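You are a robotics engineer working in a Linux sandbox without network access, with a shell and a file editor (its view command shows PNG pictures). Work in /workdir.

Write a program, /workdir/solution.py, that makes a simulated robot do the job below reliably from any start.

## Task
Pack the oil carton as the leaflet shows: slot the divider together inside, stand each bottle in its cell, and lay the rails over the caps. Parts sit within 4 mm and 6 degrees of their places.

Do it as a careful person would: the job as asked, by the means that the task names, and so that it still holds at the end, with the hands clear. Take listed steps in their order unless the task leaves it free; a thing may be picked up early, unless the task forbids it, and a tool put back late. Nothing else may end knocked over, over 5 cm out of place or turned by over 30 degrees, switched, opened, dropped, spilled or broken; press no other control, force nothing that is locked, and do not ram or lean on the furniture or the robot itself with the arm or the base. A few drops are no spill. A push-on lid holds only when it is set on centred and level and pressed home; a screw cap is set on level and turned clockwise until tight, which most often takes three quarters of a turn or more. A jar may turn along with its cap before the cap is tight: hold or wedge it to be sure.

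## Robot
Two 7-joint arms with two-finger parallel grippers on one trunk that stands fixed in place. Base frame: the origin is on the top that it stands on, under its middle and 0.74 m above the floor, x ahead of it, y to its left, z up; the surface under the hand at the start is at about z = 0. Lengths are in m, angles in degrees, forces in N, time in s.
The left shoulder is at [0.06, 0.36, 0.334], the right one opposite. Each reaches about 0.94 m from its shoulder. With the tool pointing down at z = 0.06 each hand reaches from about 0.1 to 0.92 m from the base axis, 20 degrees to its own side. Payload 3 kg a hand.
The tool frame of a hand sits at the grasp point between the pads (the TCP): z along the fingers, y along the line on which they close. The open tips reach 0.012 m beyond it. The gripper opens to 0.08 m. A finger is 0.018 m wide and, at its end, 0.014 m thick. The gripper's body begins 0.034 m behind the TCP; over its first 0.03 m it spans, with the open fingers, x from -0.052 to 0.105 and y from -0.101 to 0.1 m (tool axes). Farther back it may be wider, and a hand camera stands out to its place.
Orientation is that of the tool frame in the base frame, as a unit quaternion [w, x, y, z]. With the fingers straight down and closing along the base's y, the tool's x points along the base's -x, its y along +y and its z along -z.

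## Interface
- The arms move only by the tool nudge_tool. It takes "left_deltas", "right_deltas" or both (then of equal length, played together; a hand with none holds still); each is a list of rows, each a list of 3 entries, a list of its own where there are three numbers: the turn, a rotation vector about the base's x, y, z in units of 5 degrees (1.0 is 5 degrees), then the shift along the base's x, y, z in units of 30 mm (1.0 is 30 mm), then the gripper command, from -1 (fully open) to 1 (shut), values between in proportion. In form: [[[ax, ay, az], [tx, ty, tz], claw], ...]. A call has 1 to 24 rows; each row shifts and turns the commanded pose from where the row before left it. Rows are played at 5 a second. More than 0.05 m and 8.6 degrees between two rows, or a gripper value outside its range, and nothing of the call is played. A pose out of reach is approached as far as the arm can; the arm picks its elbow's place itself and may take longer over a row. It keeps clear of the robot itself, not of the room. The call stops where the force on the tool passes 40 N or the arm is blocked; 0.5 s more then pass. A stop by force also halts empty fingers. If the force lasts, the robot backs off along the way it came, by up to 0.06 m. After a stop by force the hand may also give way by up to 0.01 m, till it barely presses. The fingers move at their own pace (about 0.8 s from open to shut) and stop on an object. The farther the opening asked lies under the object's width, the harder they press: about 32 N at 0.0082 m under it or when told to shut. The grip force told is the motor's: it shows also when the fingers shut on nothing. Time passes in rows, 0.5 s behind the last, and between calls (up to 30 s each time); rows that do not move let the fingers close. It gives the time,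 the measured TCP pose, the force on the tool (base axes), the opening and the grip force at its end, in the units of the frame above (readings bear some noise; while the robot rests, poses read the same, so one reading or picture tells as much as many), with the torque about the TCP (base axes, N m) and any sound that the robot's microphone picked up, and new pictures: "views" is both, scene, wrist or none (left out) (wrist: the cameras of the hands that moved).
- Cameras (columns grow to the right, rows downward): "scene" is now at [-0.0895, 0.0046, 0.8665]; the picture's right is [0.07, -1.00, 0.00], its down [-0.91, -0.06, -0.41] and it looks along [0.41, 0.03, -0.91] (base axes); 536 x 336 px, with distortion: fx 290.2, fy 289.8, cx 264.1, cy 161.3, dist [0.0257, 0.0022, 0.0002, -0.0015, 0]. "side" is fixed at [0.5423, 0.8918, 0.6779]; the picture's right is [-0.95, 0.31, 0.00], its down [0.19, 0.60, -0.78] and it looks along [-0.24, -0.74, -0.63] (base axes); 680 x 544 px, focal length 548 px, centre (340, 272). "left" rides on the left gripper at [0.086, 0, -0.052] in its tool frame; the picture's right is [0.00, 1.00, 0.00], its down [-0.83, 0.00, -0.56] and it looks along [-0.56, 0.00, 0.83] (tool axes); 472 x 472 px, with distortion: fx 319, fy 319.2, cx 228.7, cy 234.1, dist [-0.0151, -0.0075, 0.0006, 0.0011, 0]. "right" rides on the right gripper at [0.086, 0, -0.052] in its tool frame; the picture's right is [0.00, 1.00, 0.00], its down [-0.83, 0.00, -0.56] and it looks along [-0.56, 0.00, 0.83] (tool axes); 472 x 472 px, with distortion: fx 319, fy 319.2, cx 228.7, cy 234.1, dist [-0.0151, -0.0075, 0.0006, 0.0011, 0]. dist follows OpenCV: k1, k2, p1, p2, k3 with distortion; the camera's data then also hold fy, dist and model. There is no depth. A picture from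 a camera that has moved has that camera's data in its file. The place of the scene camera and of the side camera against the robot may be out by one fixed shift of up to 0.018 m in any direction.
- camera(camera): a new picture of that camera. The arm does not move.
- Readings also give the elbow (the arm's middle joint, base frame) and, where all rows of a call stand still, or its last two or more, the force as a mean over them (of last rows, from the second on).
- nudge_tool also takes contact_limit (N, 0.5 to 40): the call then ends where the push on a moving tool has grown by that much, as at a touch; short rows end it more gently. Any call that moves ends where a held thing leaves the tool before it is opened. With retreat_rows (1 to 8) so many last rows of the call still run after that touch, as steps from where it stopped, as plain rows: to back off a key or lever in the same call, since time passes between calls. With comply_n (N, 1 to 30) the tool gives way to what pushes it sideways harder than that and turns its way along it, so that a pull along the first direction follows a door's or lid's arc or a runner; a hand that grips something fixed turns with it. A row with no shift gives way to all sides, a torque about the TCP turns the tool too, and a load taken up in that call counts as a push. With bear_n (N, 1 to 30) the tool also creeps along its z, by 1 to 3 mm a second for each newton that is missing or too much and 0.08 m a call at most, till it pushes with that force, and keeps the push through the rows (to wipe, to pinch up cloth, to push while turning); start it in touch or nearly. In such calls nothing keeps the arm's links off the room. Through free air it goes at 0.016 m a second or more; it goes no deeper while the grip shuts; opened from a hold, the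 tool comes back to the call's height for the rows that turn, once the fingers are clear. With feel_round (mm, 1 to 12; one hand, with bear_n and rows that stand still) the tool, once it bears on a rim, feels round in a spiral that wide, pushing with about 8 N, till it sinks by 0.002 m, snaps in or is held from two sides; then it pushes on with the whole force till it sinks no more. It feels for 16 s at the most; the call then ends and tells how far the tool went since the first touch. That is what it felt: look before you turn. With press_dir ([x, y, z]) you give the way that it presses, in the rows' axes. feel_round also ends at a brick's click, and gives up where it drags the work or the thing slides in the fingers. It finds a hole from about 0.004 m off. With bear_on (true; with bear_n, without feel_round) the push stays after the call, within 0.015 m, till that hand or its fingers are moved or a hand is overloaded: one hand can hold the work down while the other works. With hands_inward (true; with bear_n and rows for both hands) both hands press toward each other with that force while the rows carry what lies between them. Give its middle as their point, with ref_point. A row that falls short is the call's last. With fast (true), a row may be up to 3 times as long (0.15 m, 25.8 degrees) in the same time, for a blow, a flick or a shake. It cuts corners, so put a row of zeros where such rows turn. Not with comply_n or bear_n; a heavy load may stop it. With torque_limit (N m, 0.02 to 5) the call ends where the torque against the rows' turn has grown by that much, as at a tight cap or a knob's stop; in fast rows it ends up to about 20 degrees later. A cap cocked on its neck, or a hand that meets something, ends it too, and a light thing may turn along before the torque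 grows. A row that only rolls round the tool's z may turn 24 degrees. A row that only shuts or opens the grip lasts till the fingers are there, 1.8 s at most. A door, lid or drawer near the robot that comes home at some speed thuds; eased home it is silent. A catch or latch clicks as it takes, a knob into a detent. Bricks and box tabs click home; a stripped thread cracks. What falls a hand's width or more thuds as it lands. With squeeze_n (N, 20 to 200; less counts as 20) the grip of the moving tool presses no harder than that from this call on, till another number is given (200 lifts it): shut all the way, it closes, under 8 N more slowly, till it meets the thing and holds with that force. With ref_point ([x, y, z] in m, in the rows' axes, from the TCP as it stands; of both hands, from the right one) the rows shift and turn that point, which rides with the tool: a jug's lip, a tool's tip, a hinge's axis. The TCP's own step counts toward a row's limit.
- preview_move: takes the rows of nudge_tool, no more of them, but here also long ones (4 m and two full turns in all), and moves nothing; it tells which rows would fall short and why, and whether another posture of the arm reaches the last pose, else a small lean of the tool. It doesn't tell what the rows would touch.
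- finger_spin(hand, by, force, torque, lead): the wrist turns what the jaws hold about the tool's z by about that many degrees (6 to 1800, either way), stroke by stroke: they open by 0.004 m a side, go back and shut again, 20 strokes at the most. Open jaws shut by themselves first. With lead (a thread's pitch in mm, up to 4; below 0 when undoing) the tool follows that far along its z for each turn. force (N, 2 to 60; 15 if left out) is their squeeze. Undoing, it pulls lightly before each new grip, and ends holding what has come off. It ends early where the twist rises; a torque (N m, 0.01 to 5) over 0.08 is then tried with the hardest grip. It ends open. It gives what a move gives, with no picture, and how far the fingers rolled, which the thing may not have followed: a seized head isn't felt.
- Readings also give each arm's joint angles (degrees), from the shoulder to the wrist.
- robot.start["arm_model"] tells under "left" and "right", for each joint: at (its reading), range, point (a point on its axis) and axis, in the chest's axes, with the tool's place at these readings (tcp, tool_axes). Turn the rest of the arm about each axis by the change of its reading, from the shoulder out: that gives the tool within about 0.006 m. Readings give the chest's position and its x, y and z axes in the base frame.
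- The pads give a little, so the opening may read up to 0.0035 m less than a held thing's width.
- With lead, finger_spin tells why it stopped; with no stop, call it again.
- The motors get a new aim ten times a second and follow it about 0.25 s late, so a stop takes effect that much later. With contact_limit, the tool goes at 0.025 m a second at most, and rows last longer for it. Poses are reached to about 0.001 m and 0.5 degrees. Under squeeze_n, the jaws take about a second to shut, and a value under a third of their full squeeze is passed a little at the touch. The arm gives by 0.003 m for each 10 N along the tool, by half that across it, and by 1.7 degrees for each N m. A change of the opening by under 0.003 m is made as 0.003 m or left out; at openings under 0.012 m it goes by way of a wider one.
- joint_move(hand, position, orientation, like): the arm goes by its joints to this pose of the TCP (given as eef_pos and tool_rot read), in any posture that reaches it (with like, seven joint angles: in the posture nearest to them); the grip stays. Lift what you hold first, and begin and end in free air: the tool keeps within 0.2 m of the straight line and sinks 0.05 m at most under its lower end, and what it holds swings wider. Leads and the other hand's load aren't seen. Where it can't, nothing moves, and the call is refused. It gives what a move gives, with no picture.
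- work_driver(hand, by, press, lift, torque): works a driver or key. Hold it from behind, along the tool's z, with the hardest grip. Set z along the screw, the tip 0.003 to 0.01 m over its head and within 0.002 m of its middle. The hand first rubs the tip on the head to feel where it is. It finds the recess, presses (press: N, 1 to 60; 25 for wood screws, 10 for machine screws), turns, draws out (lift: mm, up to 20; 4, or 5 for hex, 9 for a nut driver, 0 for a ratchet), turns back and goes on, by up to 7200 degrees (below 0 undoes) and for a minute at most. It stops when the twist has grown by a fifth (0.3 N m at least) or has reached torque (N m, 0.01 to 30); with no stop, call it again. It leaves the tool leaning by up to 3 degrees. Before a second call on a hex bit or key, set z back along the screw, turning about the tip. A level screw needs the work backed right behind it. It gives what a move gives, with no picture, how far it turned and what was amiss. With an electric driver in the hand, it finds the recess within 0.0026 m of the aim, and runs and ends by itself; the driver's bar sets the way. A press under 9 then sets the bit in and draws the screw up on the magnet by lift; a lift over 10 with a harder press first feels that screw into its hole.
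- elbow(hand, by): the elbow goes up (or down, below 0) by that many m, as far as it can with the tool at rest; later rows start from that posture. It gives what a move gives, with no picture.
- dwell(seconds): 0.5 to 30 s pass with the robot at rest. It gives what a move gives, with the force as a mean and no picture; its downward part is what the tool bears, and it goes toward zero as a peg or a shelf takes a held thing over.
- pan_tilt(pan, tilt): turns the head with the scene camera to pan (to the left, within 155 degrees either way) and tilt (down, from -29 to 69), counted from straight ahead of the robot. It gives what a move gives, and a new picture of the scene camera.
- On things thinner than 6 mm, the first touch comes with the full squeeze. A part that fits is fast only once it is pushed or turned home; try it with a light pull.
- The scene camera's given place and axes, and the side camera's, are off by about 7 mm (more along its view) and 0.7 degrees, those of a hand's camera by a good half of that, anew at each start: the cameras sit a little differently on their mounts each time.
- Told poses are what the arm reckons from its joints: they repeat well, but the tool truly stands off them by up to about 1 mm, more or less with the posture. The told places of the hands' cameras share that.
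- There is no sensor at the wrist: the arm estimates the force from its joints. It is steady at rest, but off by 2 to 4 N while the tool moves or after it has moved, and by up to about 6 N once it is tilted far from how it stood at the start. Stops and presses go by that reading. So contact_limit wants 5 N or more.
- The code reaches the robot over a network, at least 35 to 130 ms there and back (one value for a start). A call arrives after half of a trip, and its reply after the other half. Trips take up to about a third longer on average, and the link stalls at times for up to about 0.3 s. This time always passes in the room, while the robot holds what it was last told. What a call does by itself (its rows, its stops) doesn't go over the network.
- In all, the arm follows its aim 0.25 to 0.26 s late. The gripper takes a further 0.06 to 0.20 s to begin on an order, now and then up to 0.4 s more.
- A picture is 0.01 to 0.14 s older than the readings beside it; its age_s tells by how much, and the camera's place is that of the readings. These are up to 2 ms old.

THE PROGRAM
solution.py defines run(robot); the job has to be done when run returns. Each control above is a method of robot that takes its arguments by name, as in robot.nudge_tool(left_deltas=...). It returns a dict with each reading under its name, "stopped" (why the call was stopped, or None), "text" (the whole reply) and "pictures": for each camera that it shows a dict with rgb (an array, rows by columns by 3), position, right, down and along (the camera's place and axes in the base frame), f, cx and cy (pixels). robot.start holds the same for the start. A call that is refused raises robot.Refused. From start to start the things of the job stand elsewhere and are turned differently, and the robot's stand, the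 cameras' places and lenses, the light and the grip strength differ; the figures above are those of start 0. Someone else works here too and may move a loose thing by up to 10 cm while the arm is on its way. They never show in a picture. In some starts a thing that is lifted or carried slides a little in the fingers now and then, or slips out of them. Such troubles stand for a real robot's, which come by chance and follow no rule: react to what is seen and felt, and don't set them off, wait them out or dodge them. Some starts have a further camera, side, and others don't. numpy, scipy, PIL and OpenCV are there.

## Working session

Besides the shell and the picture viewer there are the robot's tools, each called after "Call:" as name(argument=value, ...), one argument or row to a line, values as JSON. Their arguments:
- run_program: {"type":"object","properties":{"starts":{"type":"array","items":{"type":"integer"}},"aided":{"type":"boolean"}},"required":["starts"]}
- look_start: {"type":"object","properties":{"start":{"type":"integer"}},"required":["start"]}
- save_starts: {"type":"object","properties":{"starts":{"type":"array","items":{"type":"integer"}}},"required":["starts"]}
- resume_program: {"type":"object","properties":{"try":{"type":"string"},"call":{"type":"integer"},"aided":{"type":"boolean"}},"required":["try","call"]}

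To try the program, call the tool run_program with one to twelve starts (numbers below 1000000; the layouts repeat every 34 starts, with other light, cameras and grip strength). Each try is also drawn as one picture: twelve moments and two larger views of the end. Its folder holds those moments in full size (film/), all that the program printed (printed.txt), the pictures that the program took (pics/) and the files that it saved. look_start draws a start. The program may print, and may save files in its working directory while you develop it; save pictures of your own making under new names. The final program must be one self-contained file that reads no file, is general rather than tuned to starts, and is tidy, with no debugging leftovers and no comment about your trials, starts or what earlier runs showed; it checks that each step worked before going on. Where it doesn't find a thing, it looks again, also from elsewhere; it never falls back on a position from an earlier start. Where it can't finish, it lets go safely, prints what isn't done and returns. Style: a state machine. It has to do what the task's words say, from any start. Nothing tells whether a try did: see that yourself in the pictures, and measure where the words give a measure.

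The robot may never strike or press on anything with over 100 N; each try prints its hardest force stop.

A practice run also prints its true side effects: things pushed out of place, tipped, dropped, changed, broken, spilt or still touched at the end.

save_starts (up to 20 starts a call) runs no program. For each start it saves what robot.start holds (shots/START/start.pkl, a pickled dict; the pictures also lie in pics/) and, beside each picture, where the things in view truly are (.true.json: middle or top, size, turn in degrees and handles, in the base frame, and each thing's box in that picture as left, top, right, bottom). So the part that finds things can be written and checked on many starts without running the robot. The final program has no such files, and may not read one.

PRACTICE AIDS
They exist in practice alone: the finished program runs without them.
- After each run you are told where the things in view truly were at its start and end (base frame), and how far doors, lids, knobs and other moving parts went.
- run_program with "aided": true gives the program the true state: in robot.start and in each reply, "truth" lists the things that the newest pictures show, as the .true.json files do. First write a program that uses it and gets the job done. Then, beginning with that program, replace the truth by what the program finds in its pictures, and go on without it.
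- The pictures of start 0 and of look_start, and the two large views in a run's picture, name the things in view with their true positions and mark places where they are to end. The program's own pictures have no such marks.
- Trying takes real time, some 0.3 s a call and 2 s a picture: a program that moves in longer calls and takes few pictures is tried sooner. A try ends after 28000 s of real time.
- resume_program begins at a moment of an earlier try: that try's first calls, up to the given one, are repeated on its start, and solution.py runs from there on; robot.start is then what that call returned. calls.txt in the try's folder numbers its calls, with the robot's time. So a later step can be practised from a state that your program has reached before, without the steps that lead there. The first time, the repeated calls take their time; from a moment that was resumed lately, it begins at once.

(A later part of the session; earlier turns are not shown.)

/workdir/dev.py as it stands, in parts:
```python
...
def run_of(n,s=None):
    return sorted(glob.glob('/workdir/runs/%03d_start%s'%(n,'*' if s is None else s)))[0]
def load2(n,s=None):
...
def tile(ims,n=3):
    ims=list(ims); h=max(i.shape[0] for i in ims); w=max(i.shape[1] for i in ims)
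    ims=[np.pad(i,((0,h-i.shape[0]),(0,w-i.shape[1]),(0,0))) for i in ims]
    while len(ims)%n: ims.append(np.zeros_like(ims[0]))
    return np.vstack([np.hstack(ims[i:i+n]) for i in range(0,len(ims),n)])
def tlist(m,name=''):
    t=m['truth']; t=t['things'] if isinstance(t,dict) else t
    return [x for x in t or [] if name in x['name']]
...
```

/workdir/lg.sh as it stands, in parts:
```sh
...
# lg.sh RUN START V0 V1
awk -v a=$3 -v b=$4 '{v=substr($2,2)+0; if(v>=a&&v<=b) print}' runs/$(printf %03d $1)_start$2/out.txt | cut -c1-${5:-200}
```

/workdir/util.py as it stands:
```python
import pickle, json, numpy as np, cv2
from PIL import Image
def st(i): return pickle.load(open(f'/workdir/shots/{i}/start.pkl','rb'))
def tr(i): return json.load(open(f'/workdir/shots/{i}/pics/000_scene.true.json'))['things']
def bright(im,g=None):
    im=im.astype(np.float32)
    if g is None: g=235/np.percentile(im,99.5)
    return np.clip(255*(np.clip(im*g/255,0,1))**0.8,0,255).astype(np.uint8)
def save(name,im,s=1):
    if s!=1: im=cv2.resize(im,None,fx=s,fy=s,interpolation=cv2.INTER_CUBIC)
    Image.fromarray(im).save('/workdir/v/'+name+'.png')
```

Call:
run_program(
  starts=[34,36,39,41,42,44,47,48,49,50,51,52],
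  aided=true,
)

```text
start 34: the program ran to its end; ended at 164 s after 134 calls; force stops 0; side effects: none; picture: runs/021_start34/film.png
truly, at the start (base frame, m): oil carton middle [0.316, 0.0, 0.038], turned -84.0 degrees; short strip middle [0.37, 0.179, 0.039], turned -168.0 degrees; short strip middle [0.363, 0.213, 0.039], turned -168.0 degrees; short strip middle [0.356, 0.247, 0.039], turned -168.0 degrees; long strip middle [0.348, 0.282, 0.039], turned -168.0 degrees; long strip middle [0.341, 0.316, 0.039], turned -168.0 degrees; blue oil bottle middle [0.157, 0.08, 0.048], turned 99.0 degrees; green oil bottle middle [0.348, -0.199, 0.048], turned -86.0 degrees; green oil bottle middle [0.448, -0.122, 0.048], turned -63.0 degrees; blue oil bottle middle [0.471, -0.4, 0.048], turned -91.0 degrees; orange oil bottle middle [0.083, -0.012, 0.048], turned 93.0 degrees; orange oil bottle middle [0.372, -0.464, 0.048], turned 173.0 degrees; orange oil bottle middle [0.334, -0.271, 0.048], turned -41.0 degrees; orange oil bottle middle [0.522, -0.202, 0.048], turned -155.0 degrees; blue oil bottle middle [0.466, -0.02, 0.048], turned 20.0 degrees; green oil bottle middle [0.168, -0.215, 0.048], turned 112.0 degrees
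truly, at the end (base frame, m): oil carton middle [0.315, 0.002, 0.038], turned -84.0 degrees; short strip middle [0.32, -0.047, 0.037], turned -174.0 degrees; short strip middle [0.314, 0.002, 0.037], turned -174.0 degrees; short strip middle [0.359, 0.198, 0.026], turned -169.0 degrees; long strip middle [0.339, 0.004, 0.037], turned 96.0 degrees; long strip middle [0.29, -0.001, 0.037], turned 96.0 degrees; blue oil bottle middle [0.157, 0.08, 0.048], turned 99.0 degrees; green oil bottle middle [0.348, -0.199, 0.048], turned -86.0 degrees; green oil bottle middle [0.448, -0.122, 0.048], turned -63.0 degrees; blue oil bottle middle [0.471, -0.4, 0.048], turned -91.0 degrees; orange oil bottle middle [0.083, -0.012, 0.048], turned 93.0 degrees; orange oil bottle middle [0.372, -0.464, 0.048], turned 173.0 degrees; orange oil bottle middle [0.334, -0.271, 0.048], turned -41.0 degrees; orange oil bottle middle [0.522, -0.202, 0.048], turned -155.0 degrees; blue oil bottle middle [0.466, -0.02, 0.048], turned 20.0 degrees; green oil bottle middle [0.168, -0.215, 0.048], turned 112.0 degrees

start 36: the program ran to its end; ended at 121 s after 92 calls; force stops 0; side effects: none; picture: runs/021_start36/film.png
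truly, at the start (base frame, m): oil carton middle [0.314, 0.02, 0.038], turned -90.0 degrees; short strip middle [0.417, 0.164, 0.039], turned 179.0 degrees; short strip middle [0.418, 0.199, 0.039], turned 179.0 degrees; short strip middle [0.418, 0.234, 0.039], turned 179.0 degrees; long strip middle [0.419, 0.269, 0.039], turned 179.0 degrees; long strip middle [0.42, 0.304, 0.039], turned 179.0 degrees; blue oil bottle middle [0.128, -0.022, 0.048], turned 34.0 degrees; green oil bottle middle [0.065, -0.226, 0.048], turned -88.0 degrees; green oil bottle middle [0.299, -0.153, 0.048], turned -53.0 degrees; blue oil bottle middle [0.293, -0.275, 0.048], turned -153.0 degrees; orange oil bottle middle [0.399, -0.262, 0.048], turned -2.0 degrees; orange oil bottle middle [0.517, -0.246, 0.048], turned 170.0 degrees; orange oil bottle middle [0.19, -0.128, 0.048], turned -124.0 degrees; orange oil bottle middle [0.41, -0.186, 0.048], turned 135.0 degrees; blue oil bottle middle [0.434, -0.073, 0.048], turned -37.0 degrees; green oil bottle middle [0.344, -0.369, 0.048], turned 15.0 degrees
truly, at the end (base frame, m): oil carton middle [0.314, 0.022, 0.038], turned -90.0 degrees; short strip middle [0.417, 0.164, 0.039], turned 179.0 degrees; short strip middle [0.418, 0.199, 0.039], turned 179.0 degrees; short strip middle [0.323, 0.07, 0.084], turned 179.0 degrees; long strip middle [0.289, 0.021, 0.037], turned 90.0 degrees; long strip middle [0.338, 0.021, 0.037], turned 90.0 degrees; blue oil bottle middle [0.128, -0.022, 0.048], turned 34.0 degrees; green oil bottle middle [0.065, -0.226, 0.048], turned -88.0 degrees; green oil bottle middle [0.299, -0.153, 0.048], turned -53.0 degrees; blue oil bottle middle [0.293, -0.275, 0.048], turned -153.0 degrees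; orange oil bottle middle [0.399, -0.262, 0.048], turned -2.0 degrees; orange oil bottle middle [0.517, -0.246, 0.048], turned 170.0 degrees; orange oil bottle middle [0.19, -0.128, 0.048], turned -124.0 degrees; orange oil bottle middle [0.41, -0.186, 0.048], turned 135.0 degrees; blue oil bottle middle [0.434, -0.073, 0.048], turned -37.0 degrees; green oil bottle middle [0.344, -0.369, 0.048], turned 15.0 degrees

start 39: the program ran to its end; ended at 128 s after 93 calls; force stops 0; side effects: none; picture: runs/021_start39/film.png
truly, at the start (base frame, m): oil carton middle [0.302, 0.016, 0.038], turned -93.0 degrees; short strip middle [0.355, 0.177, 0.039], turned 178.0 degrees; short strip middle [0.356, 0.212, 0.039], turned 178.0 degrees; short strip middle [0.357, 0.247, 0.039], turned 178.0 degrees; long strip middle [0.358, 0.282, 0.039], turned 178.0 degrees; long strip middle [0.359, 0.317, 0.039], turned 178.0 degrees; blue oil bottle middle [0.42, -0.157, 0.048], turned -2.0 degrees; green oil bottle middle [0.334, -0.189, 0.048], turned -151.0 degrees; green oil bottle middle [0.498, -0.258, 0.048], turned 18.0 degrees; blue oil bottle middle [0.074, -0.087, 0.048], turned 150.0 degrees; orange oil bottle middle [0.176, -0.041, 0.048], turned -29.0 degrees; orange oil bottle middle [0.135, -0.223, 0.048], turned 32.0 degrees; orange oil bottle middle [0.277, -0.321, 0.048], turned 166.0 degrees; orange oil bottle middle [0.415, -0.282, 0.048], turned -156.0 degrees; blue oil bottle middle [0.624, -0.209, 0.048], turned -16.0 degrees; green oil bottle middle [0.248, -0.22, 0.048], turned -159.0 degrees
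truly, at the end (base frame, m): oil carton middle [0.302, 0.018, 0.038], turned -93.0 degrees; short strip middle [0.355, 0.177, 0.039], turned 178.0 degrees; short strip middle [0.302, 0.028, 0.067], turned 175.0 degrees; short strip middle [0.357, 0.247, 0.039], turned 178.0 degrees; long strip middle [0.326, 0.017, 0.037], turned 87.0 degrees; long strip middle [0.277, 0.019, 0.037], turned 87.0 degrees; blue oil bottle middle [0.42, -0.157, 0.048], turned -2.0 degrees; green oil bottle middle [0.334, -0.189, 0.048], turned -151.0 degrees; green oil bottle middle [0.498, -0.258, 0.048], turned 18.0 degrees; blue oil bottle middle [0.074, -0.087, 0.048], turned 150.0 degrees; orange oil bottle middle [0.176, -0.041, 0.048], turned -29.0 degrees; orange oil bottle middle [0.135, -0.223, 0.048], turned 32.0 degrees; orange oil bottle middle [0.277, -0.321, 0.048], turned 166.0 degrees; orange oil bottle middle [0.415, -0.282, 0.048], turned -156.0 degrees; green oil bottle middle [0.248, -0.22, 0.048], turned -159.0 degrees; green oil bottle middle [0.607, -0.291, 0.048], turned -24.0 degrees

start 41: the program ran to its end; ended at 97 s after 71 calls; force stops 0; side effects: none; picture: runs/021_start41/film.png
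truly, at the start (base frame, m): oil carton middle [0.341, 0.01, 0.038], turned 2.0 degrees; short strip middle [0.31, 0.182, 0.039], turned 158.0 degrees; short strip middle [0.323, 0.215, 0.039], turned 158.0 degrees; short strip middle [0.336, 0.247, 0.039], turned 158.0 degrees; long strip middle [0.35, 0.279, 0.039], turned 158.0 degrees; long strip middle [0.363, 0.312, 0.039], turned 158.0 degrees; blue oil bottle middle [0.113, -0.122, 0.048], turned -10.0 degrees; green oil bottle middle [0.204, -0.141, 0.048], turned 101.0 degrees; green oil bottle middle [0.364, -0.213, 0.048], turned -136.0 degrees; blue oil bottle middle [0.178, 0.014, 0.048], turned -16.0 degrees; orange oil bottle middle [0.185, -0.264, 0.048], turned -49.0 degrees; orange oil bottle middle [0.291, -0.276, 0.048], turned -109.0 degrees; orange oil bottle middle [0.508, -0.413, 0.048], turned 75.0 degrees; orange oil bottle middle [0.326, -0.124, 0.048], turned 178.0 degrees; blue oil bottle middle [0.391, -0.14, 0.048], turned -146.0 degrees; green oil bottle middle [0.21, -0.342, 0.048], turned 169.0 degrees
truly, at the end (base frame, m): oil carton middle [0.34, 0.01, 0.038], turned 2.0 degrees; short strip middle [0.31, 0.182, 0.039], turned 158.0 degrees; short strip middle [0.323, 0.215, 0.039], turned 158.0 degrees; short strip middle [0.336, 0.247, 0.039], turned 158.0 degrees; long strip middle [0.341, 0.119, 0.005], turned -178.0 degrees; long strip middle [0.341, -0.015, 0.037], turned -178.0 degrees; blue oil bottle middle [0.113, -0.122, 0.048], turned -10.0 degrees; green oil bottle middle [0.204, -0.141, 0.048], turned 101.0 degrees; green oil bottle middle [0.364, -0.213, 0.048], turned -136.0 degrees; blue oil bottle middle [0.178, 0.014, 0.048], turned -16.0 degrees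; orange oil bottle middle [0.185, -0.264, 0.048], turned -49.0 degrees; orange oil bottle middle [0.291, -0.276, 0.048], turned -109.0 degrees; orange oil bottle middle [0.508, -0.413, 0.048], turned 75.0 degrees; orange oil bottle middle [0.326, -0.124, 0.048], turned 178.0 degrees; blue oil bottle middle [0.391, -0.14, 0.048], turned -146.0 degrees; green oil bottle middle [0.21, -0.342, 0.048], turned 169.0 degrees

start 42: the program ran to its end; ended at 143 s after 96 calls; force stops 0; side effects: none; picture: runs/021_start42/film.png
truly, at the start (base frame, m): oil carton middle [0.314, 0.02, 0.038], turned -90.0 degrees; short strip middle [0.297, 0.163, 0.039], turned 180.0 degrees; short strip middle [0.298, 0.198, 0.039], turned 180.0 degrees; short strip middle [0.298, 0.233, 0.039], turned 180.0 degrees; long strip middle [0.298, 0.268, 0.039], turned 180.0 degrees; long strip middle [0.298, 0.303, 0.039], turned 180.0 degrees; blue oil bottle middle [0.44, 0.059, 0.048], turned -42.0 degrees; green oil bottle middle [0.193, 0.002, 0.048], turned 111.0 degrees; green oil bottle middle [0.245, -0.44, 0.048], turned -117.0 degrees; blue oil bottle middle [0.278, -0.229, 0.048], turned 94.0 degrees; orange oil bottle middle [0.15, -0.168, 0.048], turned 169.0 degrees; orange oil bottle middle [0.135, -0.074, 0.048], turned 110.0 degrees; orange oil bottle middle [0.238, -0.15, 0.048], turned -57.0 degrees; orange oil bottle middle [0.556, -0.287, 0.048], turned 49.0 degrees; blue oil bottle middle [0.361, -0.293, 0.048], turned 78.0 degrees; green oil bottle middle [0.34, -0.137, 0.048], turned -157.0 degrees
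truly, at the end (base frame, m): oil carton middle [0.314, 0.02, 0.038], turned -90.0 degrees; short strip middle [0.298, 0.163, 0.039], turned 180.0 degrees; short strip middle [0.314, 0.052, 0.068], turned -178.0 degrees; short strip middle [0.298, 0.233, 0.039], turned 180.0 degrees; long strip middle [0.338, 0.02, 0.037], turned 90.0 degrees; long strip middle [0.289, 0.02, 0.037], turned -90.0 degrees; blue oil bottle middle [0.44, 0.059, 0.048], turned -42.0 degrees; green oil bottle middle [0.193, 0.002, 0.048], turned 111.0 degrees; green oil bottle middle [0.245, -0.44, 0.048], turned -117.0 degrees; blue oil bottle middle [0.278, -0.229, 0.048], turned 94.0 degrees; orange oil bottle middle [0.15, -0.168, 0.048], turned 169.0 degrees; orange oil bottle middle [0.135, -0.074, 0.048], turned 110.0 degrees; orange oil bottle middle [0.238, -0.15, 0.048], turned -57.0 degrees; orange oil bottle middle [0.556, -0.287, 0.048], turned 49.0 degrees; blue oil bottle middle [0.361, -0.293, 0.048], turned 78.0 degrees; green oil bottle middle [0.34, -0.137, 0.048], turned -157.0 degrees

start 44: the program ran to its end; ended at 73 s after 50 calls; force stops 0; side effects: none; picture: runs/021_start44/film.png
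truly, at the start (base frame, m): oil carton middle [0.305, 0.028, 0.038], turned -90.0 degrees; short strip middle [0.38, 0.188, 0.039], turned -174.0 degrees; short strip middle [0.376, 0.223, 0.039], turned -174.0 degrees; short strip middle [0.373, 0.258, 0.039], turned -174.0 degrees; long strip middle [0.37, 0.292, 0.039], turned -174.0 degrees; long strip middle [0.366, 0.327, 0.039], turned -174.0 degrees; blue oil bottle middle [0.171, -0.133, 0.048], turned 15.0 degrees; green oil bottle middle [0.303, -0.144, 0.048], turned -23.0 degrees; green oil bottle middle [0.478, 0.062, 0.048], turned -12.0 degrees; blue oil bottle middle [0.176, -0.052, 0.048], turned -107.0 degrees; orange oil bottle middle [0.282, -0.29, 0.048], turned -72.0 degrees; orange oil bottle middle [0.16, -0.215, 0.048], turned 120.0 degrees; orange oil bottle middle [0.505, -0.239, 0.048], turned -169.0 degrees; orange oil bottle middle [0.388, -0.158, 0.048], turned 59.0 degrees; blue oil bottle middle [0.602, -0.302, 0.048], turned 160.0 degrees; green oil bottle middle [0.441, -0.03, 0.048], turned 177.0 degrees
truly, at the end (base frame, m): oil carton middle [0.305, 0.028, 0.038], turned -90.0 degrees; short strip middle [0.379, 0.19, 0.039], turned -174.0 degrees; short strip middle [0.376, 0.223, 0.039], turned -175.0 degrees; short strip middle [0.373, 0.259, 0.039], turned -175.0 degrees; long strip middle [0.37, 0.182, 0.075], turned 134.0 degrees; long strip middle [0.366, 0.327, 0.039], turned -174.0 degrees; blue oil bottle middle [0.171, -0.133, 0.048], turned 15.0 degrees; green oil bottle middle [0.303, -0.144, 0.048], turned -23.0 degrees; green oil bottle middle [0.478, 0.062, 0.048], turned -12.0 degrees; blue oil bottle middle [0.176, -0.052, 0.048], turned -107.0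 degrees; orange oil bottle middle [0.282, -0.29, 0.048], turned -72.0 degrees; orange oil bottle middle [0.16, -0.215, 0.048], turned 120.0 degrees; orange oil bottle middle [0.505, -0.239, 0.048], turned -169.0 degrees; orange oil bottle middle [0.388, -0.158, 0.048], turned 59.0 degrees; blue oil bottle middle [0.602, -0.302, 0.048], turned 160.0 degrees; green oil bottle middle [0.441, -0.03, 0.048], turned 177.0 degrees

start 47: the program ran to its end; ended at 144 s after 97 calls; force stops 0; side effects: none; picture: runs/021_start47/film.png
truly, at the start (base frame, m): oil carton middle [0.271, 0.173, 0.038], turned -93.0 degrees; short strip middle [0.263, 0.318, 0.039], turned 178.0 degrees; short strip middle [0.264, 0.353, 0.039], turned 178.0 degrees; short strip middle [0.265, 0.388, 0.039], turned 178.0 degrees; long strip middle [0.266, 0.423, 0.039], turned 178.0 degrees; long strip middle [0.267, 0.458, 0.039], turned 178.0 degrees; blue oil bottle middle [0.307, -0.16, 0.048], turned 120.0 degrees; green oil bottle middle [0.223, 0.013, 0.048], turned 66.0 degrees; green oil bottle middle [0.088, 0.111, 0.048], turned -72.0 degrees; blue oil bottle middle [0.147, 0.236, 0.048], turned -3.0 degrees; orange oil bottle middle [0.399, -0.029, 0.048], turned 16.0 degrees; orange oil bottle middle [0.309, -0.063, 0.048], turned 13.0 degrees; orange oil bottle middle [0.078, -0.084, 0.048], turned -106.0 degrees; orange oil bottle middle [0.496, -0.12, 0.048], turned -107.0 degrees; blue oil bottle middle [0.122, 0.008, 0.048], turned -1.0 degrees; green oil bottle middle [0.322, 0.006, 0.048], turned -144.0 degrees
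truly, at the end (base frame, m): oil carton middle [0.27, 0.175, 0.038], turned -93.0 degrees; short strip middle [0.263, 0.318, 0.039], turned 178.0 degrees; short strip middle [0.264, 0.353, 0.039], turned 178.0 degrees; short strip middle [0.271, 0.223, 0.037], turned 179.0 degrees; long strip middle [0.245, 0.175, 0.037], turned 87.0 degrees; long strip middle [0.294, 0.174, 0.037], turned 87.0 degrees; blue oil bottle middle [0.307, -0.16, 0.048], turned 120.0 degrees; green oil bottle middle [0.223, 0.013, 0.048], turned 66.0 degrees; green oil bottle middle [0.088, 0.111, 0.048], turned -72.0 degrees; blue oil bottle middle [0.147, 0.236, 0.048], turned -3.0 degrees; orange oil bottle middle [0.399, -0.029, 0.048], turned 16.0 degrees; orange oil bottle middle [0.309, -0.063, 0.048], turned 13.0 degrees; orange oil bottle middle [0.078, -0.084, 0.048], turned -106.0 degrees; orange oil bottle middle [0.496, -0.12, 0.048], turned -107.0 degrees; blue oil bottle middle [0.122, 0.008, 0.048], turned -1.0 degrees; green oil bottle middle [0.322, 0.006, 0.048], turned -144.0 degrees

start 48: the program ran to its end; ended at 123 s after 93 calls; force stops 0; side effects: none; picture: runs/021_start48/film.png
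truly, at the start (base frame, m): oil carton middle [0.264, 0.17, 0.038], turned -90.0 degrees; short strip middle [0.369, 0.326, 0.039], turned -171.0 degrees; short strip middle [0.363, 0.36, 0.039], turned -171.0 degrees; short strip middle [0.357, 0.395, 0.039], turned -171.0 degrees; long strip middle [0.352, 0.429, 0.039], turned -171.0 degrees; long strip middle [0.346, 0.464, 0.039], turned -171.0 degrees; blue oil bottle middle [0.384, 0.223, 0.048], turned 19.0 degrees; green oil bottle middle [0.094, -0.017, 0.048], turned -28.0 degrees; green oil bottle middle [0.092, 0.066, 0.048], turned 93.0 degrees; blue oil bottle middle [0.217, 0.012, 0.048], turned 51.0 degrees; orange oil bottle middle [0.283, 0.018, 0.048], turned 91.0 degrees; orange oil bottle middle [0.052, -0.147, 0.048], turned 7.0 degrees; orange oil bottle middle [0.355, 0.009, 0.048], turned 74.0 degrees; orange oil bottle middle [0.421, -0.132, 0.048], turned -52.0 degrees; blue oil bottle middle [0.201, -0.104, 0.048], turned 125.0 degrees; green oil bottle middle [0.275, -0.086, 0.048], turned -19.0 degrees
truly, at the end (base frame, m): oil carton middle [0.264, 0.172, 0.038], turned -90.0 degrees; short strip middle [0.369, 0.325, 0.039], turned -171.0 degrees; short strip middle [0.31, 0.295, 0.049], turned 169.0 degrees; short strip middle [0.357, 0.394, 0.039], turned -171.0 degrees; long strip middle [0.239, 0.173, 0.037], turned 90.0 degrees; long strip middle [0.289, 0.172, 0.037], turned 90.0 degrees; blue oil bottle middle [0.384, 0.223, 0.048], turned 19.0 degrees; green oil bottle middle [0.094, -0.017, 0.048], turned -28.0 degrees; green oil bottle middle [0.092, 0.066, 0.048], turned 93.0 degrees; blue oil bottle middle [0.217, 0.012, 0.048], turned 51.0 degrees; orange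 oil bottle middle [0.283, 0.018, 0.048], turned 91.0 degrees; orange oil bottle middle [0.052, -0.147, 0.048], turned 7.0 degrees; orange oil bottle middle [0.355, 0.009, 0.048], turned 74.0 degrees; orange oil bottle middle [0.421, -0.132, 0.048], turned -52.0 degrees; blue oil bottle middle [0.201, -0.104, 0.048], turned 125.0 degrees; green oil bottle middle [0.275, -0.086, 0.048], turned -19.0 degrees

start 49: the program ran to its end; ended at 106 s after 72 calls; force stops 0; side effects: none; picture: runs/021_start49/film.png
truly, at the start (base frame, m): oil carton middle [0.252, 0.118, 0.038], turned -87.0 degrees; short strip middle [0.328, 0.263, 0.039], turned -180.0 degrees; short strip middle [0.328, 0.298, 0.039], turned -180.0 degrees; short strip middle [0.328, 0.333, 0.039], turned -180.0 degrees; long strip middle [0.328, 0.368, 0.039], turned -180.0 degrees; long strip middle [0.328, 0.403, 0.039], turned -180.0 degrees; blue oil bottle middle [0.172, -0.076, 0.048], turned 68.0 degrees; green oil bottle middle [0.33, -0.052, 0.048], turned 173.0 degrees; green oil bottle middle [0.436, -0.019, 0.048], turned 2.0 degrees; blue oil bottle middle [0.407, 0.109, 0.048], turned -117.0 degrees; orange oil bottle middle [0.092, -0.23, 0.048], turned -66.0 degrees; orange oil bottle middle [0.081, 0.047, 0.048], turned -86.0 degrees; orange oil bottle middle [0.11, 0.158, 0.048], turned 147.0 degrees; orange oil bottle middle [0.248, -0.232, 0.048], turned 33.0 degrees; blue oil bottle middle [0.394, -0.194, 0.048], turned 167.0 degrees; green oil bottle middle [0.147, -0.148, 0.048], turned -94.0 degrees
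truly, at the end (base frame, m): oil carton middle [0.252, 0.119, 0.038], turned -87.0 degrees; short strip middle [0.328, 0.263, 0.039], turned -180.0 degrees; short strip middle [0.328, 0.298, 0.039], turned -180.0 degrees; short strip middle [0.328, 0.333, 0.039], turned -180.0 degrees; long strip middle [0.224, 0.162, 0.075], turned 114.0 degrees; long strip middle [0.276, 0.121, 0.037], turned 93.0 degrees; blue oil bottle middle [0.172, -0.076, 0.048], turned 68.0 degrees; green oil bottle middle [0.33, -0.052, 0.048], turned 173.0 degrees; green oil bottle middle [0.436, -0.019, 0.048], turned 2.0 degrees; blue oil bottle middle [0.407, 0.109, 0.048], turned -117.0 degrees; orange oil bottle middle [0.092, -0.23, 0.048], turned -66.0 degrees; orange oil bottle middle [0.081, 0.047, 0.048], turned -86.0 degrees; orange oil bottle middle [0.11, 0.158, 0.048], turned 147.0 degrees; orange oil bottle middle [0.248, -0.232, 0.048], turned 33.0 degrees; blue oil bottle middle [0.394, -0.194, 0.048], turned 167.0 degrees; green oil bottle middle [0.147, -0.148, 0.048], turned -94.0 degrees

start 50: the program ran to its end; ended at 76 s after 51 calls; force stops 0; side effects: none; picture: runs/021_start50/film.png
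truly, at the start (base frame, m): oil carton middle [0.296, 0.044, 0.038], turned -87.0 degrees; short strip middle [0.349, 0.225, 0.039], turned -176.0 degrees; short strip middle [0.347, 0.26, 0.039], turned -176.0 degrees; short strip middle [0.344, 0.295, 0.039], turned -176.0 degrees; long strip middle [0.342, 0.33, 0.039], turned -176.0 degrees; long strip middle [0.34, 0.364, 0.039], turned -176.0 degrees; blue oil bottle middle [0.444, -0.054, 0.048], turned -76.0 degrees; green oil bottle middle [0.338, -0.114, 0.048], turned 129.0 degrees; green oil bottle middle [0.192, -0.158, 0.048], turned 44.0 degrees; blue oil bottle middle [0.528, -0.216, 0.048], turned -101.0 degrees; orange oil bottle middle [0.124, -0.038, 0.048], turned 26.0 degrees; orange oil bottle middle [0.377, -0.225, 0.048], turned -10.0 degrees; orange oil bottle middle [0.608, -0.266, 0.048], turned 41.0 degrees; orange oil bottle middle [0.534, -0.12, 0.048], turned -173.0 degrees; blue oil bottle middle [0.126, -0.252, 0.048], turned -107.0 degrees; green oil bottle middle [0.457, -0.162, 0.048], turned 24.0 degrees
truly, at the end (base frame, m): oil carton middle [0.296, 0.044, 0.038], turned -87.0 degrees; short strip middle [0.349, 0.225, 0.039], turned -176.0 degrees; short strip middle [0.347, 0.26, 0.039], turned -176.0 degrees; short strip middle [0.345, 0.293, 0.039], turned -176.0 degrees; long strip middle [0.342, 0.304, 0.055], turned 177.0 degrees; long strip middle [0.34, 0.364, 0.039], turned -176.0 degrees; blue oil bottle middle [0.444, -0.054, 0.048], turned -76.0 degrees; green oil bottle middle [0.338, -0.114, 0.048], turned 129.0 degrees; green oil bottle middle [0.192, -0.158, 0.048], turned 44.0 degrees; blue oil bottle middle [0.528, -0.216, 0.048], turned -101.0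 degrees; orange oil bottle middle [0.124, -0.038, 0.048], turned 26.0 degrees; orange oil bottle middle [0.377, -0.225, 0.048], turned -10.0 degrees; orange oil bottle middle [0.608, -0.266, 0.048], turned 41.0 degrees; orange oil bottle middle [0.534, -0.12, 0.048], turned -173.0 degrees; blue oil bottle middle [0.126, -0.252, 0.048], turned -107.0 degrees; green oil bottle middle [0.457, -0.162, 0.048], turned 24.0 degrees

start 51: the program ran to its end; ended at 150 s after 106 calls; force stops 0; side effects: none; picture: runs/021_start51/film.png
truly, at the start (base frame, m): oil carton middle [0.29, 0.013, 0.038], turned -84.0 degrees; short strip middle [0.354, 0.183, 0.039], turned 170.0 degrees; short strip middle [0.36, 0.217, 0.039], turned 170.0 degrees; short strip middle [0.365, 0.252, 0.039], turned 170.0 degrees; long strip middle [0.371, 0.286, 0.039], turned 170.0 degrees; long strip middle [0.377, 0.321, 0.039], turned 170.0 degrees; blue oil bottle middle [0.259, -0.16, 0.048], turned 57.0 degrees; green oil bottle middle [0.165, -0.07, 0.048], turned 11.0 degrees; green oil bottle middle [0.489, -0.192, 0.048], turned 120.0 degrees; blue oil bottle middle [0.156, 0.071, 0.048], turned -150.0 degrees; orange oil bottle middle [0.304, -0.238, 0.048], turned -45.0 degrees; orange oil bottle middle [0.376, -0.248, 0.048], turned 55.0 degrees; orange oil bottle middle [0.499, -0.314, 0.048], turned 135.0 degrees; orange oil bottle middle [0.241, -0.427, 0.048], turned 155.0 degrees; blue oil bottle middle [0.449, 0.044, 0.048], turned -88.0 degrees; green oil bottle middle [0.177, -0.193, 0.048], turned -89.0 degrees
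truly, at the end (base frame, m): oil carton middle [0.291, 0.013, 0.038], turned -84.0 degrees; short strip middle [0.354, 0.183, 0.039], turned 170.0 degrees; short strip middle [0.289, 0.063, 0.081], turned -174.0 degrees; short strip middle [0.366, 0.252, 0.039], turned 170.0 degrees; long strip middle [0.315, 0.016, 0.037], turned 96.0 degrees; long strip middle [0.266, 0.011, 0.037], turned 96.0 degrees; blue oil bottle middle [0.259, -0.16, 0.048], turned 57.0 degrees; green oil bottle middle [0.165, -0.07, 0.048], turned 11.0 degrees; green oil bottle middle [0.489, -0.192, 0.048], turned 120.0 degrees; blue oil bottle middle [0.156, 0.071, 0.048], turned -150.0 degrees; orange oil bottle middle [0.304, -0.238, 0.048], turned -45.0 degrees; orange oil bottle middle [0.376, -0.248, 0.048], turned 55.0 degrees; orange oil bottle middle [0.499, -0.314, 0.048], turned 135.0 degrees; orange oil bottle middle [0.241, -0.427, 0.048], turned 155.0 degrees; blue oil bottle middle [0.449, 0.044, 0.048], turned -88.0 degrees; green oil bottle middle [0.177, -0.193, 0.048], turned -89.0 degrees

start 52: the program ran to its end; ended at 176 s after 137 calls; force stops 0; side effects: none; picture: runs/021_start52/film.png
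truly, at the start (base frame, m): oil carton middle [0.314, 0.07, 0.038], turned -90.0 degrees; short strip middle [0.337, 0.229, 0.039], turned 167.0 degrees; short strip middle [0.345, 0.263, 0.039], turned 167.0 degrees; short strip middle [0.353, 0.297, 0.039], turned 167.0 degrees; long strip middle [0.361, 0.331, 0.039], turned 167.0 degrees; long strip middle [0.369, 0.366, 0.039], turned 167.0 degrees; blue oil bottle middle [0.085, 0.107, 0.048], turned -93.0 degrees; green oil bottle middle [0.25, -0.225, 0.048], turned -51.0 degrees; green oil bottle middle [0.304, -0.153, 0.048], turned -150.0 degrees; blue oil bottle middle [0.448, -0.022, 0.048], turned -126.0 degrees; orange oil bottle middle [0.456, -0.1, 0.048], turned -106.0 degrees; orange oil bottle middle [0.374, -0.252, 0.048], turned 30.0 degrees; orange oil bottle middle [0.331, -0.08, 0.048], turned -56.0 degrees; orange oil bottle middle [0.562, -0.257, 0.048], turned -114.0 degrees; blue oil bottle middle [0.439, 0.102, 0.048], turned -133.0 degrees; green oil bottle middle [0.481, -0.277, 0.048], turned -135.0 degrees
truly, at the end (base frame, m): oil carton middle [0.314, 0.071, 0.038], turned -90.0 degrees; short strip middle [0.314, 0.071, 0.037], turned 180.0 degrees; short strip middle [0.314, 0.022, 0.037], turned 180.0 degrees; short strip middle [0.333, 0.207, 0.023], turned 179.0 degrees; long strip middle [0.289, 0.072, 0.037], turned 90.0 degrees; long strip middle [0.338, 0.071, 0.037], turned 90.0 degrees; blue oil bottle middle [0.085, 0.107, 0.048], turned -93.0 degrees; green oil bottle middle [0.25, -0.225, 0.048], turned -51.0 degrees; green oil bottle middle [0.304, -0.153, 0.048], turned -150.0 degrees; blue oil bottle middle [0.448, -0.022, 0.048], turned -126.0 degrees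; orange oil bottle middle [0.456, -0.1, 0.048], turned -106.0 degrees; orange oil bottle middle [0.374, -0.252, 0.048], turned 30.0 degrees; orange oil bottle middle [0.331, -0.08, 0.048], turned -56.0 degrees; orange oil bottle middle [0.562, -0.257, 0.048], turned -114.0 degrees; blue oil bottle middle [0.439, 0.102, 0.048], turned -133.0 degrees; green oil bottle middle [0.481, -0.277, 0.048], turned -135.0 degrees
```

```bash
cd /workdir; cat > t25.py <<'E'
from dev import *
ims=[]
for s in (34,36,39,41,42,44,47,48,49,50,51,52):
    V,D=load2(21,s); I=[i for i,m in enumerate(D['views']) if m['state']=='RUMMAGE']; t=D['keep']['target'][0]
    print(s,len(I),[l.strip() for l in open(run_of(21,s)+'/out.txt') if 'DROPPED' in l])
    for i in (I[0],I[1]):
        im=cv2.resize(bright(V[i].raw)[80:380,86:386],(230,230),interpolation=cv2.INTER_AREA); cv2.putText(im,str(s),(3,16),0,0.6,(255,0,0),2); ims.append(im)
print(tlist(D['views'][I[0]],'strip')[0])
save('a',tile(ims,6))
E
python t25.py; python -c "
import cv2; print(cv2.__version__, hasattr(cv2,'createLineSegmentDetector'))"
```

```text
34 5 ['#122 v36 DROPPED 4 0.16 [333.3 148.3 171.1]']
36 5 ['#80 v24 DROPPED 2 0.81 [313.8  22.3 171. ]']
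39 5 ['#81 v24 DROPPED 2 0.99 [302.6  17.3 170.4]']
41 5 ['#59 v18 DROPPED 1 0.56 [339.5  68.6 171. ]']
42 5 ['#82 v24 DROPPED 2 0.68 [313.5  19.3 171.4]']
44 5 ['#38 v12 DROPPED 0 0.56 [342.2 111.1 170.7]']
47 5 ['#83 v24 DROPPED 2 0.72 [270.  174.3 176.7]']
48 5 ['#81 v24 DROPPED 2 0.32 [297.6 234.9 170.3]']
49 5 ['#60 v18 DROPPED 1 0.75 [233.6 134.1 176.8]']
50 5 ['#39 v12 DROPPED 0 0.1 [337.4 257.4 170.8]']
51 5 ['#94 v30 DROPPED 2 0.72 [289.7  13.6 170.4]']
52 5 ['#125 v36 DROPPED 4 0.35 [323. 156. 171.]']
{'name': 'short strip', 'centre': [0.314, 0.071, 0.037], 'size': [0.144, 0.003, 0.062], 'yaw': 180.0, 'tilt': 0, 'foot_top_z': [0.006, 0.068]}
4.12.0 True
```

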